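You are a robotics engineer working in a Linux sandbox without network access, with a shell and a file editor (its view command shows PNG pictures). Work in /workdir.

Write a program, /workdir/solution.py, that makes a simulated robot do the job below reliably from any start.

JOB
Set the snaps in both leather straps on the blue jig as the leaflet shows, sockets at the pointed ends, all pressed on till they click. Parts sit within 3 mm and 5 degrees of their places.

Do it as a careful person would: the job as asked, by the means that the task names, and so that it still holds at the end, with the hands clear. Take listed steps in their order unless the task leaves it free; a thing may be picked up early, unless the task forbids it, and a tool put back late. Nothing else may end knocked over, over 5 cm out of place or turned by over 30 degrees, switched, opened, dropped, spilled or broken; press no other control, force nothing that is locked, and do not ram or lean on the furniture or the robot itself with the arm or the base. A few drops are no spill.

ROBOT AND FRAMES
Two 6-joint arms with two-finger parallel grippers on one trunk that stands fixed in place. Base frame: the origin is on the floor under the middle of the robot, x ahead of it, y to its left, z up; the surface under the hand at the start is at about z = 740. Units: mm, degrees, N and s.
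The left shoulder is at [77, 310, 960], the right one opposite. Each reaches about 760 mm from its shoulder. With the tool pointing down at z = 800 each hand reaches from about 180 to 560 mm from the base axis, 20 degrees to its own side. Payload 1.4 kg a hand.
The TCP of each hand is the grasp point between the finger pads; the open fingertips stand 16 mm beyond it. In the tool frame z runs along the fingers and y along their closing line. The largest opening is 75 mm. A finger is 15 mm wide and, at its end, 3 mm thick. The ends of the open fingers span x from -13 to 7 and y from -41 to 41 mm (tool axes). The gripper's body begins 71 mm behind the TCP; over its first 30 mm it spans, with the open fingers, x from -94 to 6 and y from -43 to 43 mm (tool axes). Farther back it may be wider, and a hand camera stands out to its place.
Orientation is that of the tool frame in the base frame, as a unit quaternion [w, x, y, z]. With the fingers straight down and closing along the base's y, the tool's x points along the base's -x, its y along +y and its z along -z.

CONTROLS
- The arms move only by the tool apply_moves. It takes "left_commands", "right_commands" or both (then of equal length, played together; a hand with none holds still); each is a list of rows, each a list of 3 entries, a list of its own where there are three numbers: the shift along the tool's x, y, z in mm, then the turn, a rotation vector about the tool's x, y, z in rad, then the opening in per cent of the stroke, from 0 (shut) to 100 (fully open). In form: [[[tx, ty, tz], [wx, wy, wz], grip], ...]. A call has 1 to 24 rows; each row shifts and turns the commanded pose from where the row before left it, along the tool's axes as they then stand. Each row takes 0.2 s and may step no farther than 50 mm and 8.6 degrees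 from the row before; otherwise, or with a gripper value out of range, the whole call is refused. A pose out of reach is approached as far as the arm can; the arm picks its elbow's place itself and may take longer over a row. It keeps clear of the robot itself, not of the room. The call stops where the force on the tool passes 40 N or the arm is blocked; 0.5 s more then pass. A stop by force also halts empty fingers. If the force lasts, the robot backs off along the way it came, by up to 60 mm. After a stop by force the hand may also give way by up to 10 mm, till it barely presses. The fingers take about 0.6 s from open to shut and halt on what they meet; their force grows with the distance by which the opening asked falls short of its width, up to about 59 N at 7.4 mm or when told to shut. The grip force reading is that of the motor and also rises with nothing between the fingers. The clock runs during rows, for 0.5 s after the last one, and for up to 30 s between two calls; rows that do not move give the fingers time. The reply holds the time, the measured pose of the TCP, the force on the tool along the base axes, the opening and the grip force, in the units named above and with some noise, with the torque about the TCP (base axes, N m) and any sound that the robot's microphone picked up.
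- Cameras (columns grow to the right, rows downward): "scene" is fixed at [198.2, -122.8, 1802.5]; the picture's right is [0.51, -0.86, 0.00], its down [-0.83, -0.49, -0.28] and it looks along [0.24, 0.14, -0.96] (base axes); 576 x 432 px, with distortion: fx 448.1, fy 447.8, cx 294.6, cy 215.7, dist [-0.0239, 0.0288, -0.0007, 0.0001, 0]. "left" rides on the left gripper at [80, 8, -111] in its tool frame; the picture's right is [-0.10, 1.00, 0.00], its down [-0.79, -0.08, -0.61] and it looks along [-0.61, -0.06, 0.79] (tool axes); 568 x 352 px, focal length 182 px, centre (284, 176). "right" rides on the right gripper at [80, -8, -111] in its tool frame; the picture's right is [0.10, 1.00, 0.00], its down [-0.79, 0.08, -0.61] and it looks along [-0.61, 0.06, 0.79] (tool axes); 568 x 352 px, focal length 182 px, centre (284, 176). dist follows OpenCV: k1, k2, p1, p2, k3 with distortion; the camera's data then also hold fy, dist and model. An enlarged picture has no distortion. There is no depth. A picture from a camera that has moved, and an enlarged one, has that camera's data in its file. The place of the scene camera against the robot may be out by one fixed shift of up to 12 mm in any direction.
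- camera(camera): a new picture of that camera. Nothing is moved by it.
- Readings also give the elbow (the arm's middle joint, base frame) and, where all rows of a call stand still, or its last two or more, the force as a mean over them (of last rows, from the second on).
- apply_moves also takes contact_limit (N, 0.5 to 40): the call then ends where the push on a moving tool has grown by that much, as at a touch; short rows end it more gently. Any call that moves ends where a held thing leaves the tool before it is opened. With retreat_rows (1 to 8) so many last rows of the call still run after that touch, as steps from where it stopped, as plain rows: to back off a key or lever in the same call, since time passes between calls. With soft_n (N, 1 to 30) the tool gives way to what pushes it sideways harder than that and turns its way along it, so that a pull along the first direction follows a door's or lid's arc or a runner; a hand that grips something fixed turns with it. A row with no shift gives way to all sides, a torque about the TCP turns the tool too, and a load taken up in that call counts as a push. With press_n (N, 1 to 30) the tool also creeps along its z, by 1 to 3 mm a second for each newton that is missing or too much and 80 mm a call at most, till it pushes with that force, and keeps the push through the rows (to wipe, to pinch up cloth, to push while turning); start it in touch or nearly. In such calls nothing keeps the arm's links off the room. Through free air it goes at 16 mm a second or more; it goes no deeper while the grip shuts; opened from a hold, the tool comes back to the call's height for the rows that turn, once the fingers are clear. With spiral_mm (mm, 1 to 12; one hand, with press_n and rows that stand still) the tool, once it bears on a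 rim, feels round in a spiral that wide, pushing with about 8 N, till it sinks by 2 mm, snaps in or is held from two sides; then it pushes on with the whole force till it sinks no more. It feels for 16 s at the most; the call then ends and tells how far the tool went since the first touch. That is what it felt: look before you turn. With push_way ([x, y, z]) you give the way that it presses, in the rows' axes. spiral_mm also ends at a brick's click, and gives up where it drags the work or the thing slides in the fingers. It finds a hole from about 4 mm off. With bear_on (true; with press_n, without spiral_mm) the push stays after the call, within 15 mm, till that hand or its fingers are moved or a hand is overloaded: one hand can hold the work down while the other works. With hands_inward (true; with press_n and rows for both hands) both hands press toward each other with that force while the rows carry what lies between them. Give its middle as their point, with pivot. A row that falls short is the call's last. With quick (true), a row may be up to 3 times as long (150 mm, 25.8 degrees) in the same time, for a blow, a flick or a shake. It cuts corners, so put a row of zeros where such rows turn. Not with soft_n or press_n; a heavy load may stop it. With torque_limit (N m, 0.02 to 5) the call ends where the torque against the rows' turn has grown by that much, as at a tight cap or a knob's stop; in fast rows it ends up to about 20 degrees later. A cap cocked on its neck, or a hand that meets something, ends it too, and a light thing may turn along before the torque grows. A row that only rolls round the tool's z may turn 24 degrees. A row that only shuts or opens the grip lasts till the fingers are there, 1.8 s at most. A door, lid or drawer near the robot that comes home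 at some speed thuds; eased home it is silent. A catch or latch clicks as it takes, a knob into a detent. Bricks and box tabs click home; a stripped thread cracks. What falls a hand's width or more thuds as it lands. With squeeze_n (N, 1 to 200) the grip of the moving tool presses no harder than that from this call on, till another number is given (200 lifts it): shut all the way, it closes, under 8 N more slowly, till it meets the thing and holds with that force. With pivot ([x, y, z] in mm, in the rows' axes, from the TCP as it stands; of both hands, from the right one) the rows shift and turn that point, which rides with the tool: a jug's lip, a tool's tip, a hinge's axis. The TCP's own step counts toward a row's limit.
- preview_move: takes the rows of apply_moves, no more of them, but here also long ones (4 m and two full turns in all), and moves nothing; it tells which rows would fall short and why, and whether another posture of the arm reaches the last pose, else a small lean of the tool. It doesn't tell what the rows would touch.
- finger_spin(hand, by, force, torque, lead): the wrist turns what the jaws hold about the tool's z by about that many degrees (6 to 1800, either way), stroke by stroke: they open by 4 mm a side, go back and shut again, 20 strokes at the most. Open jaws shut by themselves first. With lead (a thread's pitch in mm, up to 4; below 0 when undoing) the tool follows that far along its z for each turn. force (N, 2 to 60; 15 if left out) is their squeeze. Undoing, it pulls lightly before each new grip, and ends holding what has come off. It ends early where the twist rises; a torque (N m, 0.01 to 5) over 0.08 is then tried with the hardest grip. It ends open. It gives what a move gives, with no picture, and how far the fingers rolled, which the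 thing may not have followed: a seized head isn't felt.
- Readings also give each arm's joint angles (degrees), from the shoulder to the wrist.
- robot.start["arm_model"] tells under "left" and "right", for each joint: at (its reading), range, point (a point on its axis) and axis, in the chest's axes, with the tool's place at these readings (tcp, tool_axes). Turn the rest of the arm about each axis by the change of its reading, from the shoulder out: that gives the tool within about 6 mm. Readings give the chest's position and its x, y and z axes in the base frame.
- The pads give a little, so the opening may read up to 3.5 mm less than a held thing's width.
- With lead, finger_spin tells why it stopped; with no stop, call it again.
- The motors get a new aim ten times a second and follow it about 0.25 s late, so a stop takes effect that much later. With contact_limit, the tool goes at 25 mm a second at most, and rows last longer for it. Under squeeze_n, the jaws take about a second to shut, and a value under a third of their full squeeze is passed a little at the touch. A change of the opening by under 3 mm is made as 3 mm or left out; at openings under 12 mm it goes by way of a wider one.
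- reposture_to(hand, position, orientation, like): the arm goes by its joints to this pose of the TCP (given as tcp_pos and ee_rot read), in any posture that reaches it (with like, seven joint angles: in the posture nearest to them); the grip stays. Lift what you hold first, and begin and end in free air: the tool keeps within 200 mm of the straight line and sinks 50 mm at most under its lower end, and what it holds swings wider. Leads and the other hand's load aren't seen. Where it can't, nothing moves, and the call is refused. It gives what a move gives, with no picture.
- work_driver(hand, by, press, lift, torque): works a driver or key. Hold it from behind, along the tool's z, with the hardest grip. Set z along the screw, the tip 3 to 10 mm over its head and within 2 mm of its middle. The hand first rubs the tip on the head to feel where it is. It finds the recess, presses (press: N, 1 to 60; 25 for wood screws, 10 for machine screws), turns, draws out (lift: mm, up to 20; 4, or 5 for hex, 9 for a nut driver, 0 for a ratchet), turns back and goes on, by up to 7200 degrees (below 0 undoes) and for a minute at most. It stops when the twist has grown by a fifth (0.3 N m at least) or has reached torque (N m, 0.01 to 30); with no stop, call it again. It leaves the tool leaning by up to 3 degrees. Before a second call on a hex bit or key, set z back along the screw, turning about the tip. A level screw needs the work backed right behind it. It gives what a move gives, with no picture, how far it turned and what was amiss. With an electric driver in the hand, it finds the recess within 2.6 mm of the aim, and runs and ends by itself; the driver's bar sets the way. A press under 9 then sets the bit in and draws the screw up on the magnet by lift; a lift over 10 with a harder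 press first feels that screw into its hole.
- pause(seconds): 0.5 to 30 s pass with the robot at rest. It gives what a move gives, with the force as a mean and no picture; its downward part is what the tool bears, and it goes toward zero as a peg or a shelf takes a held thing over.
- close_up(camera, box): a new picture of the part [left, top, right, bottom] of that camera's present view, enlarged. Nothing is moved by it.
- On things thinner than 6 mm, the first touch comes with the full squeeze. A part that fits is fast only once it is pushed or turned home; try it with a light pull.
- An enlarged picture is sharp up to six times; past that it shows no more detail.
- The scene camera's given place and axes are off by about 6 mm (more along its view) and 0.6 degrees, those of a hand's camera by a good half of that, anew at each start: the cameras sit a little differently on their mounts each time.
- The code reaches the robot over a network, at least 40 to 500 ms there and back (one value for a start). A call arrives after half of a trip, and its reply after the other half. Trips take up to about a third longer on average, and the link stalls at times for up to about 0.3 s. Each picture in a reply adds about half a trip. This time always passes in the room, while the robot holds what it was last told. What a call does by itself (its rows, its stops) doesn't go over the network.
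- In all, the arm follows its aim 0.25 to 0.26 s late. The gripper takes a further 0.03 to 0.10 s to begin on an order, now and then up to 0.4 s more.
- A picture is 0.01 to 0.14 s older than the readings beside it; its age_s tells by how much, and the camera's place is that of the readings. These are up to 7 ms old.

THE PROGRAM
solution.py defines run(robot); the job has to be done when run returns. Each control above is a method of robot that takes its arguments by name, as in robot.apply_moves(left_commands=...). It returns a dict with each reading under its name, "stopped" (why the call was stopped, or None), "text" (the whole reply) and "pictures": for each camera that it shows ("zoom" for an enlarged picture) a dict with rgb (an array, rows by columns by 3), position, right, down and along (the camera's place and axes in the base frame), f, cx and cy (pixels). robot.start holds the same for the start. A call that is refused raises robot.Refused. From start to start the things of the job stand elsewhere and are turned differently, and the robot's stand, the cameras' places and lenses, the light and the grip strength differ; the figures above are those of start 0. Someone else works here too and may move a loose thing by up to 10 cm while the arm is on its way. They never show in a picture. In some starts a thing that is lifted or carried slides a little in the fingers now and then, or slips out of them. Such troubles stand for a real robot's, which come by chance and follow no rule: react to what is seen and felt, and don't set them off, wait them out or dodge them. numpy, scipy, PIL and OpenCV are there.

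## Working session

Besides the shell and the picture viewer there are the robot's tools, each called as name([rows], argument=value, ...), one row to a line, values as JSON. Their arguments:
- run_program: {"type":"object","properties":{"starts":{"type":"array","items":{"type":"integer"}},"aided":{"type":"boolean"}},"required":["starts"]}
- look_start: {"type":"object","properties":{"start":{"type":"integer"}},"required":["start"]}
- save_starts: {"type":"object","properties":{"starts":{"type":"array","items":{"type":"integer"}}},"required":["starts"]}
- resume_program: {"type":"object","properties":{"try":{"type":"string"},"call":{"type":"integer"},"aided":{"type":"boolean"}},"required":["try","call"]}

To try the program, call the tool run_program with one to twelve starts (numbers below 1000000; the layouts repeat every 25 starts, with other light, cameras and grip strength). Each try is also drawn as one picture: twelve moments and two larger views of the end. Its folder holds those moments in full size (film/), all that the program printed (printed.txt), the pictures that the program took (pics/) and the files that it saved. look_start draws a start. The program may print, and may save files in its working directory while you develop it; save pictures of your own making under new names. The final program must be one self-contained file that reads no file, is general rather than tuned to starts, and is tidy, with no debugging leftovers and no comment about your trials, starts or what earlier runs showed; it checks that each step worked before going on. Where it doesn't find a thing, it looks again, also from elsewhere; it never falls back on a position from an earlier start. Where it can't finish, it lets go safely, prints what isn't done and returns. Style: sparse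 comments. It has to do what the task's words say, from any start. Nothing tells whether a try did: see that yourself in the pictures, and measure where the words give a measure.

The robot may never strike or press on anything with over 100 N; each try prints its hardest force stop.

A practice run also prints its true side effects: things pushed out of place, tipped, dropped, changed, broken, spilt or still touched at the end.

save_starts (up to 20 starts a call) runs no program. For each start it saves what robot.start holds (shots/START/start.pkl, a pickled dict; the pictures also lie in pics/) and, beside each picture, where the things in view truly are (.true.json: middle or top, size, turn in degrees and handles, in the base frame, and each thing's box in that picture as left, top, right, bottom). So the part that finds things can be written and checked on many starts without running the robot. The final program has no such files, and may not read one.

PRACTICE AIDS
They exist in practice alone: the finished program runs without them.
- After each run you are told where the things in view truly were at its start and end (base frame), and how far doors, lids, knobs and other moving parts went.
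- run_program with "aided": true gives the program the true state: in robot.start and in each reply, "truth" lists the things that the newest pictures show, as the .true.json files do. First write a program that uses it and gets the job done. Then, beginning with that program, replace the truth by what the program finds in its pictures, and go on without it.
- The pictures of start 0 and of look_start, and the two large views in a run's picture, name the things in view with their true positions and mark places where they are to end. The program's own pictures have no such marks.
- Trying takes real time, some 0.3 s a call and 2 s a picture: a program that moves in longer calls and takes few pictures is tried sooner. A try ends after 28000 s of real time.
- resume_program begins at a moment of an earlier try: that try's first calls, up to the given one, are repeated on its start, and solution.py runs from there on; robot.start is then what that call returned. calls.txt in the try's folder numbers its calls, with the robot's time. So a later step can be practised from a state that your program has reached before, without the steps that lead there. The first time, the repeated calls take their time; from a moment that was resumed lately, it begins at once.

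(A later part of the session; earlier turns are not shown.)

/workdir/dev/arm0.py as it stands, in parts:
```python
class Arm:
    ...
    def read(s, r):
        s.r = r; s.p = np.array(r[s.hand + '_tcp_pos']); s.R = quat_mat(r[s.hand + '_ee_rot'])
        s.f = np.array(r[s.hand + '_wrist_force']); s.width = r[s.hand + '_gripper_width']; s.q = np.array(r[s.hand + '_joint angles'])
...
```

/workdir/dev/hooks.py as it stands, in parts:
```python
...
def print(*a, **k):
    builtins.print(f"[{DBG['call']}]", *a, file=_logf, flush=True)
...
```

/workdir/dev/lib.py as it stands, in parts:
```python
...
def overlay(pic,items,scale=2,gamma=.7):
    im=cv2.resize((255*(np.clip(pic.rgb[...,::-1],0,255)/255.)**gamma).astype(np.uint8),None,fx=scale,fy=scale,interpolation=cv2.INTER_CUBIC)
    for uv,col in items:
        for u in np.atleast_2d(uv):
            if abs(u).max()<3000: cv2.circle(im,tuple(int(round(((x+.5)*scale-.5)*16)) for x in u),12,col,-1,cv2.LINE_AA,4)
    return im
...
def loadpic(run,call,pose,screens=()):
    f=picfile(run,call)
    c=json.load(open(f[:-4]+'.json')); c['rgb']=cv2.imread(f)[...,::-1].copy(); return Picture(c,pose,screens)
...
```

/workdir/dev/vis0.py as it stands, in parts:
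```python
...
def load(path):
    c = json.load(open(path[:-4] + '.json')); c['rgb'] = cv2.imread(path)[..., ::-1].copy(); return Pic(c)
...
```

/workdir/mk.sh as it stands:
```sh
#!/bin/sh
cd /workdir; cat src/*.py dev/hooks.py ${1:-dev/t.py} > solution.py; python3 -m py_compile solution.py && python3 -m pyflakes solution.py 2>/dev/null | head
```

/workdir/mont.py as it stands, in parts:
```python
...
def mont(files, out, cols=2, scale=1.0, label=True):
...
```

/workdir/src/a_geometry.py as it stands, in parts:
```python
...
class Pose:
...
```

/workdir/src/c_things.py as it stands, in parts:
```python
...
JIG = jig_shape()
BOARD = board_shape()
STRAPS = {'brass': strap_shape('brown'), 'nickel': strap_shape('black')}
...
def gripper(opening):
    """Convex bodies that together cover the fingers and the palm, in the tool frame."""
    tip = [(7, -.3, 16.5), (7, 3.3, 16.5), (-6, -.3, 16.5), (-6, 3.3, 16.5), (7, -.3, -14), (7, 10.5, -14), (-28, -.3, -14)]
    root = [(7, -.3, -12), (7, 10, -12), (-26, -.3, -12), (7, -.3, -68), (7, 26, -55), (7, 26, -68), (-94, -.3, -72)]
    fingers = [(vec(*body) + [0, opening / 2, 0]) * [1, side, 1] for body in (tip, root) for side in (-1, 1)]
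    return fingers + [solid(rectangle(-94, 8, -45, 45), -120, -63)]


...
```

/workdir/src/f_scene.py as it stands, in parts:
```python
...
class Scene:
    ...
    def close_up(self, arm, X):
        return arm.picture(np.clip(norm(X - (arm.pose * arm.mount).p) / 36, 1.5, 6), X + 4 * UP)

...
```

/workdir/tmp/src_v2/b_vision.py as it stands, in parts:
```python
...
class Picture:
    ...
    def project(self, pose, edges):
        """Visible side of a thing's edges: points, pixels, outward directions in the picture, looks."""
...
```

```bash
cd /workdir && cat dev/hooks.py dev/t.py dev/lib.py; cat mont.py
```

```text
# dev hooks
import builtins, os, pickle, time
np.set_printoptions(precision=2, suppress=True, linewidth=200)
_logf = open('log.txt', 'w'); os.makedirs('dbg', exist_ok=True)
DBG = dict(n=0, call=0, clock=0, views=[], moves=[], shots=[])
def print(*a, **k):
    builtins.print(f"[{DBG['call']}]", *a, file=_logf, flush=True)
class Spy:
    def __init__(s, r): s.r = r; s.start = r.start; s.Refused = r.Refused
    def __getattr__(s, name):
        def f(**k):
            r = getattr(s.r, name)(**k); DBG['call'] += 1; DBG['clock'] = r.get('clock', DBG['clock'])
            if r.get('truth'): DBG['truth'] = r['truth']
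            odd = [l for l in r['text'].split('\n') if l and not l.startswith(('left_', 'right_', 'chest', 'clock', 'stops so far')) and 'joints allow' not in l]
            if odd and not r.get('pictures'): print('  >>', name, odd)
            return r
        return f
def _overlay(pic, uv, name, crop=None):
    k = 2 if crop else 1.5
    im = cv2.resize((255 * (np.clip(pic.rgb[..., ::-1], 0, 255) / 255.) ** .7).astype(np.uint8), None, fx=k, fy=k, interpolation=cv2.INTER_CUBIC)
    for u in uv:
        if abs(u).max() < 3000: cv2.circle(im, tuple(int(round(((x + .5) * k - .5) * 16)) for x in u), 10, (0, 0, 255) if crop else (0, 255, 0), -1, cv2.LINE_AA, 4)
    if crop and len(uv):
        c = np.clip((uv.mean(0) * k).astype(int), 190, np.array(im.shape[1::-1]) - 190); im = im[c[1] - 190:c[1] + 190, c[0] - 190:c[0] + 190].copy()
    cv2.putText(im, name, (3, 12), 0, .45, (0, 255, 255), 1)
    cv2.imwrite(f"dbg/{DBG['call']:04d}_{DBG['n'] % 100:02d}_{name.split()[0]}.jpg", im); DBG['n'] += 1
_match = Scene.match
def match(self, picture, part, pose, reach, *a, **k):
    uv, score = _match(self, picture, part, pose, reach, *a, **k)
    pts = picture.project(pose, part.shape.edges(pose.inv(picture.pose.p)))[1]
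    d = (uv - picture.pixel(pose.p)) if uv is not None else np.zeros(2)
    _overlay(picture, pts + d, f"{part.shape.name} {DBG['call']} {score:.2f} {d / picture.scale(pose.p)}", True)
    DBG['shots'].append(dict(call=DBG['call'], name=part.name, held=isinstance(part.base, Arm), pose=(pose.p, pose.R), cam=(picture.pose.p, picture.pose.R), f=picture.f, c=picture.centre, uv=uv, score=score))
    return uv, score
Scene.match = match
_register = Scene.register
def register(self, arm, picture, thing, care):
    before = arm.pose.inv * thing.pose; DBG['fits'] = []
    ok = _register(self, arm, picture, thing, care)
    after = arm.pose.inv * thing.pose
    d = (thing.pose * before.inv).twist_to(thing.pose * after.inv)
    if care != 'aside' or ok: print('   reg', arm.hand[0], thing.name, care, ok, ' '.join('%.2f/%.2f' % f for f in DBG['fits']), np.r_[d[:3], np.degrees(d[3:])])
    if ok: DBG['views'].append(dict(call=DBG['call'], hand=arm.hand, thing=thing.name, read=(arm.read.p, arm.read.R), aim=(arm.aim.p, arm.aim.R), rel=(after.p, after.R), pose=(thing.pose.p, thing.pose.R), mount=(arm.mount.p, arm.mount.R), w=arm.opening, care=care))
    if care != 'aside' and not ok: _overlay(picture, picture.project(thing.pose, thing.shape.edges)[1], f"FAIL{thing.name} {DBG['call']}")
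    return ok
Scene.register = register
_send = Arm.send
def send(self, aims, **o):
    ok = _send(self, aims, **o)
    DBG['moves'].append(dict(call=DBG['call'], hand=self.hand, read=(self.read.p, self.read.R), aim=(self.aim.p, self.aim.R), q=self.angles, w=self.opening, ok=ok))
    return ok
Arm.send = send
_nudge = Arm.nudge
def nudge(self, turn, **o):
    q = self.angles; _nudge(self, turn, **o)
    DBG.setdefault('nudges', []).append((DBG['call'], self.hand, q, turn, self.angles - q, o))
Arm.nudge = nudge
_settle = Arm.settle
def settle(self, goal, mm, *a, **k):
    c = DBG['call']; ok = _settle(self, goal, mm, *a, **k)
    print('   settle', mm, ok, self.pose(self.tip) - goal(self.tip), 'room %.0f' % self.room(goal))
    return ok
Arm.settle = settle
def dump(extra=None):
    pickle.dump(dict(DBG, extra=extra), open('log.pkl', 'wb'))
_fit = fit_edges
def fit_edges(*a, **k):
    r = _fit(*a, **k); DBG.setdefault('fits', []).append((r.share, r.bulk)); return r
_fit_held = Scene.fit_held
def fit_held(self, arm, picture, doubt):
    ok = _fit_held(self, arm, picture, doubt); s = arm.load
    DBG['views'].append(dict(call=DBG['call'], hand=arm.hand, thing=s.name, held=True, rel=(s.local.p, s.local.R), mount=(arm.mount.p, arm.mount.R), w=arm.opening, care='held'))
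    _overlay(picture, picture.project(s.pose, s.shape.edges)[1], f"held {DBG['call']} %.2f/%.2f" % DBG['fits'][-1])
    return ok
Scene.fit_held = fit_held
def _named():
    d = {k: v for k, v in globals().items() if isinstance(v, (Slab, Turned)) or isinstance(v, type) and v.__module__ == Pose.__module__}
    d.update({'strap ' + k: v for k, v in STRAPS.items()}); return d
def checkpoint(job, label=''):
    names = {id(v): k for k, v in _named().items()}
    class P(pickle.Pickler):
        def persistent_id(s, o): return 'robot' if isinstance(o, Spy) else names.get(id(o))
    P(open(f"ck_{DBG['call']}.pkl", 'wb')).dump((job, DBG['call'])); print('CHECKPOINT', label, DBG['clock'])
def restore(path, robot):
    d = dict(_named(), robot=Spy(robot))
    class U(pickle.Unpickler):
        def persistent_load(s, k): return d[k]
    job, DBG['call'] = U(open(path, 'rb')).load(); return job
_measure = Scene.measure
def measure(self, picture, part, depth, tilt):
    b = part.pose; slide = _measure(self, picture, part, depth, tilt); w = b.twist_to(part.pose); T = about(2, -bearing(b.p - picture.pose.p))
    print('   measure', part.name, 'slide %.1f' % slide, T @ w[:3], 'tilt %.1f' % np.degrees(T @ w[3:])[1], 'bulk %.2f' % DBG['fits'][-1][1])
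    return slide
Scene.measure = measure
def finish(job, first=0):
    import traceback
    try:
        if first is None:
            job.survey(); first = 0
            print([(t.name, t.pose.p, round(t.pose.yaw, 1)) for t in job.scene.landmarks]); checkpoint(job, 'step 0')
        for i, step in list(enumerate(job.steps()))[first:]:
            print('====', i, step[0], step[1].name, step[2], DBG['clock'])
            job.do(*step); checkpoint(job, f'step {i + 1}')
        job.park(job.active); builtins.print('ALL DONE')
    except Exception:
        print(traceback.format_exc()); builtins.print('FAILED', DBG['call'], traceback.format_exc().split('\n')[-2])
    finally:
        dump()
def run(robot):
    finish(Job(Spy(robot)), None)
import sys,pickle,glob,json,time; sys.path.insert(0,'/workdir')
from mont import mont
for _f in sorted(glob.glob('/workdir/src/*.py')): exec(compile(open(_f).read(),_f,'exec'))
np.set_printoptions(precision=2,suppress=True,linewidth=200)
def overlay(pic,items,scale=2,gamma=.7):
    im=cv2.resize((255*(np.clip(pic.rgb[...,::-1],0,255)/255.)**gamma).astype(np.uint8),None,fx=scale,fy=scale,interpolation=cv2.INTER_CUBIC)
    for uv,col in items:
        for u in np.atleast_2d(uv):
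            if abs(u).max()<3000: cv2.circle(im,tuple(int(round(((x+.5)*scale-.5)*16)) for x in u),12,col,-1,cv2.LINE_AA,4)
    return im
def reading(S,h):
    w,x,y,z=S[h+'_ee_rot']; return Pose(S[h+'_tcp_pos'],Rotation.from_quat([x,y,z,w]).as_matrix())
_PF={}
def picfile(run,call):
    if run not in _PF:
        calls=[int(l.split()[0]) for l in open(run+'/calls.txt') if l.split() and l.split()[-1] in ('camera','close_up')]
        files=sorted([f for f in glob.glob(run+'/pics/*.png') if int(f.split('/')[-1].split('_')[0])>0],key=lambda f:int(f.split('/')[-1].split('_')[0]))
        _PF[run]=dict(zip(calls[::-1],files[::-1]))
    return _PF[run][call]
def loadpic(run,call,pose,screens=()):
    f=picfile(run,call)
    c=json.load(open(f[:-4]+'.json')); c['rgb']=cv2.imread(f)[...,::-1].copy(); return Picture(c,pose,screens)
def plot(series,name='tmp/a.png',W=1700,H=190):
    ims=[]
    for title,curves in series:
        im=np.full((H,W,3),255,np.uint8); X=np.concatenate([c[0] for c in curves]); Y=np.concatenate([c[1] for c in curves])
        x0,x1,y0,y1=X.min(),X.max(),min(Y.min(),0),max(Y.max(),0); f=lambda x,y:(int(40+(x-x0)/(x1-x0+1e-9)*(W-50)),int(H-10-(y-y0)/(y1-y0+1e-9)*(H-20)))
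        cv2.line(im,f(x0,0),f(x1,0),(160,160,160))
        for y in (y0,y1): cv2.putText(im,'%.2f'%y,(0,f(x0,y)[1]+4),0,.38,(0,0,0))
        for x in np.linspace(x0,x1,11): cv2.putText(im,'%.0f'%x,(f(x,0)[0]-8,H-1),0,.35,(0,0,0))
        for (x,y,*st),col in zip(curves,((200,0,0),(0,0,220),(0,150,0),(150,0,150))):
            P=[f(a,b) for a,b in zip(x,y)]
            if not st: cv2.polylines(im,[np.array(P,np.int32)],False,col,1,cv2.LINE_AA)
            for p in P: cv2.circle(im,p,2,col,-1)
        cv2.putText(im,title,(60,14),0,.45,(0,0,0)); ims.append(im)
    cv2.imwrite(name,np.vstack(ims))
def residuals(pic,pose,edges,screens=(),scale=3,gamma=.7,reach=3):
    X,uv,ac,st=pic.project(pose,edges); k=sample(pic.without(screens),uv,0)>0; uv,ac,st=uv[k],ac[k],st[k]
    gap,cl=nearest_edges(pic,uv,ac,st,reach); ok=(abs(gap)<.8)&(cl>.4)
    im=overlay(pic,[(uv[ok],(0,255,0)),(uv[~ok&(cl>.4)],(0,0,255)),(uv[cl<=.4],(255,0,255))],scale,gamma)
    for u,g,a,c in zip(uv,gap,ac,cl):
        if c>.4: cv2.line(im,tuple(((u+.5)*scale-.5).round().astype(int).tolist()),tuple(((u+g*a*3+.5)*scale-.5).round().astype(int).tolist()),(0,255,255),1)
    return im
import sys, cv2, numpy as np
def mont(files, out, cols=2, scale=1.0, label=True):
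    ims=[cv2.imread(f) if isinstance(f,str) else f for f in files]
    ims=[cv2.resize(i,None,fx=scale,fy=scale,interpolation=cv2.INTER_AREA if scale<1 else cv2.INTER_CUBIC) for i in ims]
    h=max(i.shape[0] for i in ims); w=max(i.shape[1] for i in ims)
    rows=(len(ims)+cols-1)//cols
    M=np.zeros((rows*h,cols*w,3),np.uint8)
    for k,i in enumerate(ims):
        r,c=divmod(k,cols); M[r*h:r*h+i.shape[0],c*w:c*w+i.shape[1]]=i
        if label and isinstance(files[k],str): cv2.putText(M,files[k].split('/')[-1][:-4],(c*w+3,r*h+12),0,0.4,(0,255,255),1)
    cv2.imwrite(out,M)
if __name__=='__main__':
    mont(sys.argv[4:],sys.argv[1],int(sys.argv[2]),float(sys.argv[3]))
```

```bash
cd /workdir && cat runs/022_start4/log.txt | tail -20; cat runs/022_start4/calls.txt | head -60; ls runs/022_start4/pics | head -60
```

```text
[22] Traceback (most recent call last):
  File "solution.py", line 1601, in finish
    job.survey(); first = 0
    ~~~~~~~~~~^^
  File "solution.py", line 1055, in survey
    raise Trouble(f'the {arm.hand} fingertips are not seen')
<run_path>.Trouble: the right fingertips are not seen

1 2.1 s apply_moves
2 4.2 s apply_moves
3 5.4 s apply_moves
4 6.3 s apply_moves
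5 6.4 s close_up
6 7.6 s apply_moves
7 8.0 s close_up
8 9.2 s apply_moves
9 10.1 s apply_moves
10 10.3 s close_up
11 11.7 s apply_moves
12 11.9 s close_up
13 13.7 s apply_moves
14 15.0 s apply_moves
15 15.2 s close_up
16 16.5 s apply_moves
17 16.7 s close_up
18 18.1 s apply_moves
19 19.2 s apply_moves
20 19.4 s close_up
21 20.6 s apply_moves
22 20.8 s close_up
000_left.json
000_left.png
000_right.json
000_right.png
000_scene.json
000_scene.png
006_zoom.json
006_zoom.png
008_zoom.json
008_zoom.png
011_zoom.json
011_zoom.png
014_zoom.json
014_zoom.png
017_zoom.json
017_zoom.png
019_zoom.json
019_zoom.png
023_zoom.json
023_zoom.png
025_zoom.json
025_zoom.png
```

```bash
cd /workdir && python3 mont.py tmp/a.png 4 0.75 runs/022_start4/pics/0*_zoom.png
```

```text
(no output)
```

View /workdir/tmp/a.png

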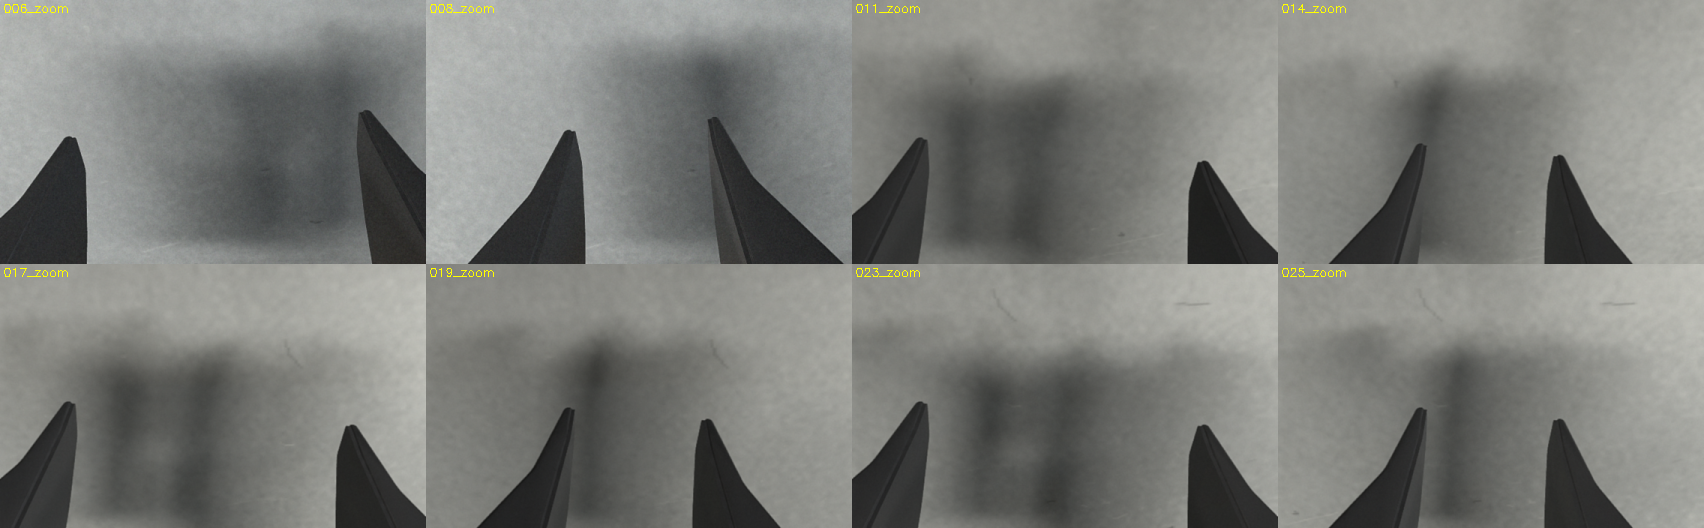

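```bash
cd /workdir && for s in 3 6; do grep -n "LIES" -B22 -A6 runs/022_start$s/log.txt | cut -c1-220 | tail -42; done
```

```text
356-[465]    held True [-0.   -0.01 -0.02] [-0.05  0.06 -0.04] off [ 2.19 -1.15 15.13] [-0.42 -0.21 -0.15]
357-[465]    settle 0.55 0 [-0.45 -0.2  -0.46] room 43
358-[468]    reg l jig track True 0.71/0.78 [-0.47 -0.21  0.46  0.13 -0.12 -0.  ]
359-[468]    held True [-0.01  0.    0.13] [-0.03 -0.11 -0.01] off [ 0.32 -0.63  1.17] [-0.1   0.19 -0.09]
360-[473]    reg l brown strap seek True 0.74/0.80 [-1.99  1.38  0.44 -0.01 -0.2   0.23]
361:[473] LIES [ 2.26 -0.78 -0.01] [-0.    0.   -0.23]
362-[473] CHECKPOINT step 9 750.7
363-[473] ==== 9 nickel black strap (0, -30, 3.8) 750.7
364-[473] plan right -45 [340.  245.  743.5] -75.00000000000003
365-[476]    reg r black strap seek True 0.91/0.96 [0.75 0.26 0.33 0.3  0.01 0.35]
366-[476]    reg r board aside True 0.74/1.00 [-0.64 -0.22  1.12 -0.19  0.18 -0.16]
367-[479]    settle 2 3 [ 0.13 -0.35 -0.79] room 40
--
400-[516]    held True [ 0.04  0.01 -0.04] [0.06 0.04 0.01] off [ 3.31 -1.79 64.22] [-0.44 -0.5  -0.49]
401-[517]    settle 2 1 [ 0.72 -0.42  0.93] room 35
402-[518]    reg l jig track True 0.62/0.88 [ 1.42  1.91 -4.76  0.1   0.05  0.3 ]
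403-[520]    settle 2 2 [ 0.05 -0.35 -1.77] room 34
404-[521]    reg l jig track True 0.50/0.92 [ 0.28  0.21 -0.23  0.    0.07  0.07]
405-[521]    reg l board aside True 0.95/0.99 [-1.94  0.31 -0.12  0.21 -0.15 -0.06]
406-[521]    settle 2 0 [-1.84  0.04 -2.17] room 34
407-[521]    held True [-0.   -0.01 -0.02] [ 0.07 -0.02 -0.01] off [-1.76 -0.54 25.91] [-0.03  0.13 -0.03]
408-[525]    settle 0.55 4 [-0.71  0.5  -2.04] room 37
409-[526]    reg l jig track True 0.50/0.94 [-0.26 -0.87 -0.2  -0.02  0.06 -0.06]
410-[526]    reg l board aside True 0.92/0.98 [-0.35  0.02  0.04  0.03 -0.07 -0.06]
411-[529]    settle 0.55 3 [ 0.29 -0.18  1.53] room 37
412-[530]    reg l jig track True 0.63/0.90 [ 0.15  0.52 -0.22  0.01  0.01  0.06]
413-[530]    reg l board aside True 0.96/0.99 [ 0.49 -0.2   0.02  0.01 -0.04 -0.01]
414-[530]    settle 0.55 0 [ 0.66 -0.09  1.47] room 37
415-[530]    held True [-0.06 -0.01  0.07] [ 0.05 -0.01 -0.04] off [ 2.94 -0.92 17.11] [ 0.2  -0.81 -0.02]
416-[530]    settle 0.55 0 [ 0.59 -0.08  1.53] room 37
417-[533]    reg l jig track True 0.86/0.91 [0.13 0.28 0.14 0.   0.01 0.08]
418-[533]    reg l board aside True 0.94/0.99 [ 0.05 -0.05  0.03  0.   -0.02 -0.02]
419-[533]    held True [-0.19 -0.    0.12] [-0.01 -0.09 -0.  ] off [ 0.58 -0.04  4.21] [ 0.38 -0.44 -0.01]
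420-[538]    reg l black strap seek True 0.82/1.00 [-2.14  0.51 -0.97  0.02 -0.07  0.18]
421-[538]    reg l jig aside True 0.93/0.99 [ 0.16 -0.51 -0.75 -0.   -0.02  0.17]
422:[538] LIES [ 2.64 -0.09 -0.01] [ 0.  0. -0.]
423-[538] Traceback (most recent call last):
424-  File "solution.py", line 1605, in finish
425-    job.do(*step); checkpoint(job, f'step {i + 1}')
426-    ~~~~~~^^^^^^^
427-  File "solution.py", line 1498, in do
428-    return self.set_strap(scene.straps[metal], Pose(seat))
371-[433]    reg l board aside True 0.97/1.00 [ 0.04  0.1  -0.   -0.04  0.03  0.03]
372-[433]    held True [0.21 0.04 0.16] [ 0.04 -0.16  0.03] off [-0.5   1.17  0.77] [0.16 0.17 0.01]
373-[438]    reg l brown strap seek True 0.73/0.78 [-0.72 -2.08 -0.44 -0.01  0.1   0.11]
374-[438]    reg l jig aside True 0.74/0.77 [-0.56 -1.34 -1.22 -0.01 -0.18  0.02]
375-[438]    reg l board aside True 0.96/0.99 [ 0.38 -0.32  0.53  0.21  0.09 -0.06]
376:[438] LIES [ 0.54  1.02 -0.08] [ 0.   0.  -0.2]
377-[438] CHECKPOINT step 9 623.7
378-[438] ==== 9 nickel black strap (0, -30, 3.8) 623.7
379-[438] plan right -40 [ 320.  -245.   743.5] -45.000000000000014
380-[441]    reg r black strap seek True 0.94/0.97 [-4.17 -0.51 -0.19  0.09 -0.09  0.23]
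381-[442]    settle 2 1 [-1.3  -0.93  0.32] room 21
382-[443]    reg r black strap track True 0.93/0.98 [-1.06  0.4  -0.63 -0.01  0.01 -0.03]
--
409-[471]    settle 1.5 0 [-0.47 -0.92 -0.18] room 30
410-[473]    reg r black strap track True 0.90/0.95 [ 0.43 -0.04 -0.14 -0.03 -0.06 -0.05]
411-[473] edge at [ 1.23 -0.61  1.59] [-0.2  -0.3  -0.19]
412-[475]    reg r black strap track True 0.90/0.94 [ 1.46  1.96  0.    0.02 -0.06 -0.06]
413-[477] edge grip 30.8 True [-0.25 -0.06  0.04] [-0.19  0.08  0.  ]
414-[480]    reg r jig seek True 0.50/0.75 0.50/0.73 0.21/0.54 [-0.09 -1.37 -0.57 -0.14  0.18 -0.17]
415-[480]    held True [ 0.01 -0.02  0.05] [-0.09  0.04 -0.05] off [ 1.01 -3.95 56.93] [-0.26 -0.06 -1.14]
416-[481]    settle 2 1 [ 0.2  -0.59 -1.37] room 31
417-[482]    reg r jig track True 0.66/0.83 [ 0.22  0.55 -0.07 -0.02 -0.16  0.14]
418-[482]    settle 2 0 [ 0.23 -0.29 -1.36] room 31
419-[482]    held True [-0.2   0.02  0.18] [-0.05 -0.02  0.02] off [ 0.05 -0.26 26.92] [0.01 0.12 0.03]
420-[486]    settle 0.55 4 [-0.67  0.03 -1.11] room 34
421-[487]    reg r jig track True 0.72/0.86 [-0.05 -0.24 -0.29  0.   -0.01  0.03]
422-[490]    settle 0.55 3 [-0.28 -0.25 -0.64] room 34
423-[491]    reg r jig track True 0.72/0.87 [ 0.05  0.11 -0.17  0.01 -0.01 -0.01]
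424-[491]    settle 0.55 0 [-0.63 -0.6  -0.59] room 34
425-[491]    held True [ 0.12 -0.04  0.01] [-0.06  0.09 -0.09] off [ 1.75  0.72 15.15] [ 0.54 -0.64 -0.12]
426-[491]    settle 0.55 0 [-0.52 -0.64 -0.58] room 34
427-[494]    reg r jig track True 0.85/0.92 [-0.06 -0.47  0.21  0.07 -0.07  0.01]
428-[494]    held True [0.85 0.01 0.  ] [-0.01  0.   -0.01] off [-0.04 -0.98  1.44] [ 0.23 -0.16 -0.14]
429-[499]    reg r black strap seek True 0.94/1.00 [ 0.12 -0.2   0.21  0.02 -0.06 -0.  ]
430-[499]    reg r jig aside True 0.71/0.76 [ 1.56 -3.91  1.03  0.04  0.65 -0.29]
431:[499] LIES [ 0.01 -3.44  0.02] [ 0.    0.   -0.49]
432-[499] Traceback (most recent call last):
433-  File "solution.py", line 1605, in finish
434-    job.do(*step); checkpoint(job, f'step {i + 1}')
435-    ~~~~~~^^^^^^^
436-  File "solution.py", line 1498, in do
437-    return self.set_strap(scene.straps[metal], Pose(seat))
```

```bash
cd /workdir && cat > tmp/x.py <<'E'
import sys; sys.path.insert(0,'/workdir/dev')
exec(open('/workdir/dev/lib.py').read())
ims=[]
for run,call in (('runs/022_start3',473),('runs/022_start3',538),('runs/022_start6',499),('runs/022_start6',438)):
    D=pickle.load(open(run+'/log.pkl','rb'))
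    vs=[v for v in D['views'] if v['call']==call]
    print([v['thing'] for v in vs])
    v=vs[0]; tool=Pose(); mount=Pose(*v['mount'])
    pic=loadpic(run,call,mount,gripper(v['w']))
    items=[]
    for v in vs:
        sh={'jig':JIG,'board':BOARD,'brown strap':STRAPS['brass'],'black strap':STRAPS['nickel']}[v['thing']]
        items.append((pic.project(Pose(*v['rel']),sh.edges)[1],(0,255,0) if 'strap' in v['thing'] else (0,0,255)))
    ims.append(overlay(pic,items,3)[100:800,400:1300])
mont(ims,'tmp/a.png',2)
E
python3 tmp/x.py; grep -i "strap" runs/022_start3/printed.txt | tail -5
```

```text
['brown strap']
['black strap', 'jig']
['black strap', 'jig']
['brown strap', 'jig', 'board']
FAILED 538 <run_path>.Trouble: there is no way to bring the black strap to the jig
```

View /workdir/tmp/a.png

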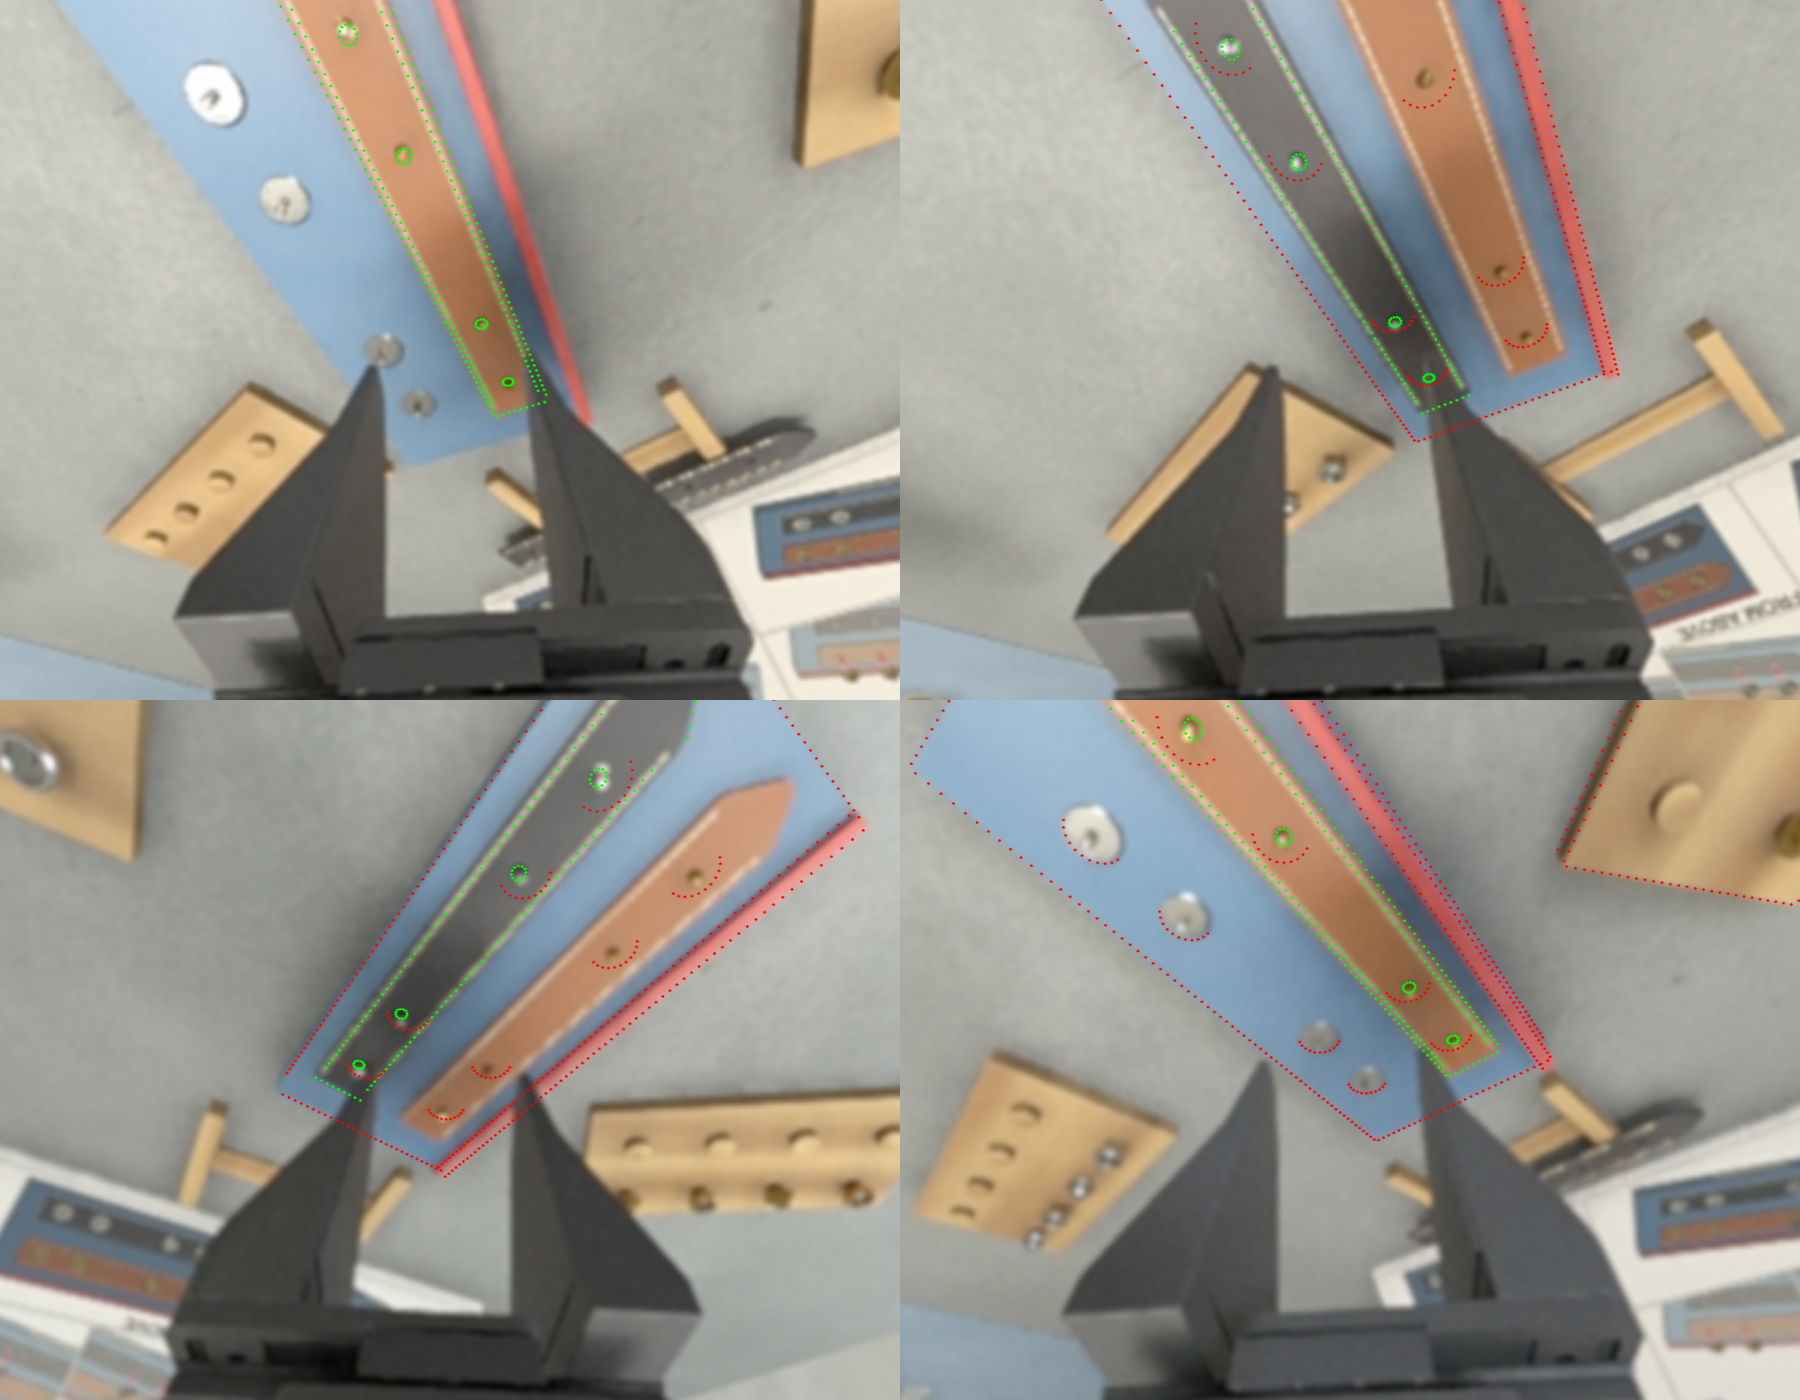

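```bash
cd /workdir && tail -32 runs/022_start2/log.txt | cut -c1-250; ls runs/022_start2 runs/022_start2/film; tail -15 runs/022_start2/calls.txt
```

```text
    ~~~~~~~~^^^^^^^
  File "solution.py", line 736, in rise
    self.shift((height - self.pose.p[2]) * UP, pace=1.5)
    ~~~~~~~~~~^^^^^^^^^^^^^^^^^^^^^^^^^^^^^^^^^^^^^^^^^^
  File "solution.py", line 731, in shift
    self.nudge(self.linkage.joints(self.drawn_in(self.read + way)) - self.joints, **options)
    ~~~~~~~~~~^^^^^^^^^^^^^^^^^^^^^^^^^^^^^^^^^^^^^^^^^^^^^^^^^^^^^^^^^^^^^^^^^^^^^^^^^^^^^^
  File "solution.py", line 1557, in nudge
    q = self.angles; _nudge(self, turn, **o)
                     ~~~~~~^^^^^^^^^^^^^^^^^
  File "solution.py", line 725, in nudge
    if self.send([self.drawn_in(self.linkage.pose(q), -1.5) for q in steps]) and free:
       ~~~~~~~~~^^^^^^^^^^^^^^^^^^^^^^^^^^^^^^^^^^^^^^^^^^^^^^^^^^^^^^^^^^^^
  File "solution.py", line 1551, in send
    ok = _send(self, aims, **o)
  File "solution.py", line 697, in send
    raise Setback(f'the {self.load.name} has slipped out')
<run_path>.Setback: the brass socket has slipped out

During handling of the above exception, another exception occurred:

Traceback (most recent call last):
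  File "solution.py", line 1605, in finish
    job.do(*step); checkpoint(job, f'step {i + 1}')
    ~~~~~~^^^^^^^
  File "solution.py", line 1500, in do
    self.set_part(min(spare, key=lambda part: norm(part.pose.p - scene.jig.pose(seat))), seat)
    ~~~~~~~~~~~~~^^^^^^^^^^^^^^^^^^^^^^^^^^^^^^^^^^^^^^^^^^^^^^^^^^^^^^^^^^^^^^^^^^^^^^^^^^^^^
  File "solution.py", line 1286, in set_part
    raise Trouble(reason)
<run_path>.Trouble: the brass socket has slipped out

runs/022_start2:
calls.txt
ck_107.pkl
ck_142.pkl
ck_172.pkl
ck_217.pkl
ck_26.pkl
ck_263.pkl
ck_302.pkl
ck_346.pkl
ck_407.pkl
ck_470.pkl
ck_534.pkl
ck_74.pkl
dbg
film
film.png
log.pkl
log.txt
pics
printed.txt
solution.py

runs/022_start2/film:
00_0s.png
01_37s.png
02_62s.png
03_100s.png
04_147s.png
05_187s.png
06_261s.png
07_324s.png
08_450s.png
09_620s.png
10_691s.png
11_794s.png
538 774.5 s close_up
539 777.5 s apply_moves
540 779.5 s apply_moves
541 779.6 s camera
542 779.7 s close_up
543 782.6 s apply_moves
544 784.6 s apply_moves
545 786.8 s apply_moves
546 788.8 s apply_moves
547 788.8 s camera
548 789.9 s apply_moves
549 790.0 s camera
550 790.1 s close_up
551 792.7 s apply_moves
552 794.1 s apply_moves
```

```bash
cd /workdir && cat > dev/t2.py <<'E'
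def run(robot):
    r = robot.camera(camera='left'); 
    builtins.print([t for t in r['truth'] if 'socket' in str(t)])
    r = robot.close_up(camera='left', box=[184,100,384,224])
    r = robot.close_up(camera='left', box=[234,120,334,182])
    r = robot.camera(camera='scene')
    builtins.print([t for t in r['truth'] if 'socket' in str(t)])
E
./mk.sh dev/t2.py; grep -n "socket" runs/022_start2/log.txt | tail -8 | cut -c1-200; tail -45 runs/022_start2/log.txt | head -14 | cut -c1-250
```

```text
426:[532]    measure brass socket slide 0.0 [ 0.05 -0.02 -0.01] tilt -0.4 bulk 0.80
427:[532]  CLICKED brass socket left [ 1.37 -0.09  0.55] lean 16
429:[534] ==== 11 brass socket (-43, 24, 3.8) 769.7
430:[534] pick brass socket left 12
434:[542]    measure brass socket slide 1.4 [ 0.8  -1.36 -0.79] tilt -0.7 bulk 0.84
443:[552] SETBACK the brass socket has slipped out
473:<run_path>.Setback: the brass socket has slipped out
486:<run_path>.Trouble: the brass socket has slipped out
[552] SETBACK the brass socket has slipped out
[552] Traceback (most recent call last):
  File "solution.py", line 1281, in set_part
    return (self.seat_cap if part.shape is CAP else self.seat_top)(arm, self.approach(arm, seat))
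                                                                        ~~~~~~~~~~~~~^^^^^^^^^^^
  File "solution.py", line 1191, in approach
    self.hover(arm, jig, lambda: goal(36))
    ~~~~~~~~~~^^^^^^^^^^^^^^^^^^^^^^^^^^^^
  File "solution.py", line 1019, in hover
    self.fly(arm, goal())
    ~~~~~~~~^^^^^^^^^^^^^
  File "solution.py", line 997, in fly
    arm.rise(CARRY)
    ~~~~~~~~^^^^^^^
```

resume_program(try="022_start2", call=552, aided=true)

```text
start 2: the program ran to its end; ended at 795 s after 4 calls; force stops 0; side effects: none; picture: runs/023_start2/film.png
truly, at the start (base frame, mm): snap jig middle [419.0, 74.0, 751.0], turned -172.0 degrees; brass snap cap middle [523.0, 391.0, 767.0], turned -120.0 degrees; brass snap cap middle [498.0, 348.0, 767.0], turned -120.0 degrees; brass snap cap middle [473.0, 304.0, 767.0], turned -120.0 degrees; brass snap cap middle [449.0, 261.0, 767.0], turned -120.0 degrees; brown leather strap middle [605.0, 11.0, 756.0], turned -90.0 degrees; nickel snap cap middle [385.0, -195.0, 767.0], turned -61.0 degrees; nickel snap cap middle [409.0, -239.0, 767.0], turned -61.0 degrees; nickel snap cap middle [433.0, -283.0, 767.0], turned -61.0 degrees; nickel snap cap middle [457.0, -327.0, 767.0], turned -61.0 degrees; black leather strap middle [669.0, 11.0, 756.0], turned -90.0 degrees; brass snap socket middle [519.0, 279.0, 763.0], turned -120.0 degrees; brass snap socket middle [568.0, 365.0, 763.0], turned -120.0 degrees; brass snap stud middle [494.0, 235.0, 764.0], turned -120.0 degrees; brass snap stud middle [543.0, 322.0, 764.0], turned -120.0 degrees; nickel snap socket middle [479.0, -258.0, 763.0], turned -61.0 degrees
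truly, at the end (base frame, mm): snap jig middle [419.0, 74.0, 751.0], turned -172.0 degrees; brown leather strap middle [432.0, 52.0, 758.0], turned -172.0 degrees; black leather strap middle [424.0, 105.0, 758.0], turned -172.0 degrees; brass snap socket middle [508.0, 62.0, 764.0], turned -141.0 degrees; brass snap socket middle [545.0, 361.0, 755.0], turned -57.0 degrees; brass snap stud middle [494.0, 235.0, 764.0], turned -120.0 degrees; brass snap stud middle [543.0, 322.0, 764.0], turned -120.0 degrees; nickel snap socket middle [479.0, -258.0, 763.0], turned -61.0 degrees; nickel snap socket middle [431.0, -170.0, 763.0], turned -61.0 degrees; nickel snap stud middle [503.0, -302.0, 764.0], turned -61.0 degrees; nickel snap stud middle [455.0, -214.0, 764.0], turned -61.0 degrees; brass parts board middle [508.0, 313.0, 752.0], turned -120.0 degrees; nickel parts board middle [444.0, -248.0, 752.0], turned -61.0 degrees; strap rest middle [637.0, 7.0, 747.0], turned -90.0 degrees; leaflet middle [830.0, 72.0, 873.0], turned -91.0 degrees
[{'name': 'brass snap socket', 'centre': [508.0, 62.0, 764.0], 'size': [19.0, 19.0, 6.0], 'yaw': -141.0, 'tilt': 0, 'foot_top_z': [760.0, 767.0]}, {'name': 'brass snap socket', 'centre': [545.0, 361.0, 755.0], 'size': [19.0, 19.0, 6.0], 'yaw': -57.0, 'tilt': 180, 'foot_top_z': [752.0, 758.0]}, {'name': 'nickel snap socket', 'centre': [479.0, -258.0, 763.0], 'size': [19.0, 19.0, 6.0], 'yaw': -61.0, 'tilt': 0, 'foot_top_z': [760.0, 766.0]}]
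[{'name': 'brass snap socket', 'centre': [508.0, 62.0, 764.0], 'size': [19.0, 19.0, 6.0], 'yaw': -141.0, 'tilt': 0, 'foot_top_z': [760.0, 767.0]}, {'name': 'brass snap socket', 'centre': [545.0, 361.0, 755.0], 'size': [19.0, 19.0, 6.0], 'yaw': -57.0, 'tilt': 180, 'foot_top_z': [752.0, 758.0]}, {'name': 'nickel snap socket', 'centre': [479.0, -258.0, 763.0], 'size': [19.0, 19.0, 6.0], 'yaw': -61.0, 'tilt': 0, 'foot_top_z': [760.0, 766.0]}]
```

```bash
cd /workdir && ls runs/023_start2/pics | tail; python3 mont.py tmp/a.png 2 1.5 $(ls -t runs/023_start2/pics/*.png | head -4); sed -n 430,442p runs/022_start2/log.txt | cut -c1-200
```

```text
606_left.json
606_left.png
607_zoom.json
607_zoom.png
608_zoom.json
608_zoom.png
609_scene.json
609_scene.png
[534] pick brass socket left 12
[537]    reg l board seek True 0.98/1.00 [ 0.24  0.42  1.25  0.18 -0.18  0.43]
[540]    settle 2.5 2 [0.14 1.04 0.27] room 17
[541]    reg l board track True 0.94/0.98 [ 0.09 -0.81  0.39 -0.01 -0.15  0.05]
[542]    measure brass socket slide 1.4 [ 0.8  -1.36 -0.79] tilt -0.7 bulk 0.84
[546]    settle (1.4, 1.4, 1) 4 [ 0.03 -0.13 -0.71] room 17
[547]    reg l board track True 0.93/0.98 [-0.17  0.43  0.24 -0.18  0.08 -0.1 ]
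[547]    settle (1.4, 1.4, 1) 0 [-0.18  0.23 -0.7 ] room 18
[547]  at [-0.37  0.35 -0.74]
[548]  shut 17.8
[549]    reg l board track True 0.82/0.92 [ 0.15 -0.11 -0.06  0.    0.02 -0.  ]
[550]  held [-0.16  0.19  0.  ] [ 2.09 -0.03 17.99] [-0.16  0.17 -0.79]
[552]   >> apply_moves ['stopped in row 5 (left hand): the held thing left the tool; the commanded pose is now the measured one']
```

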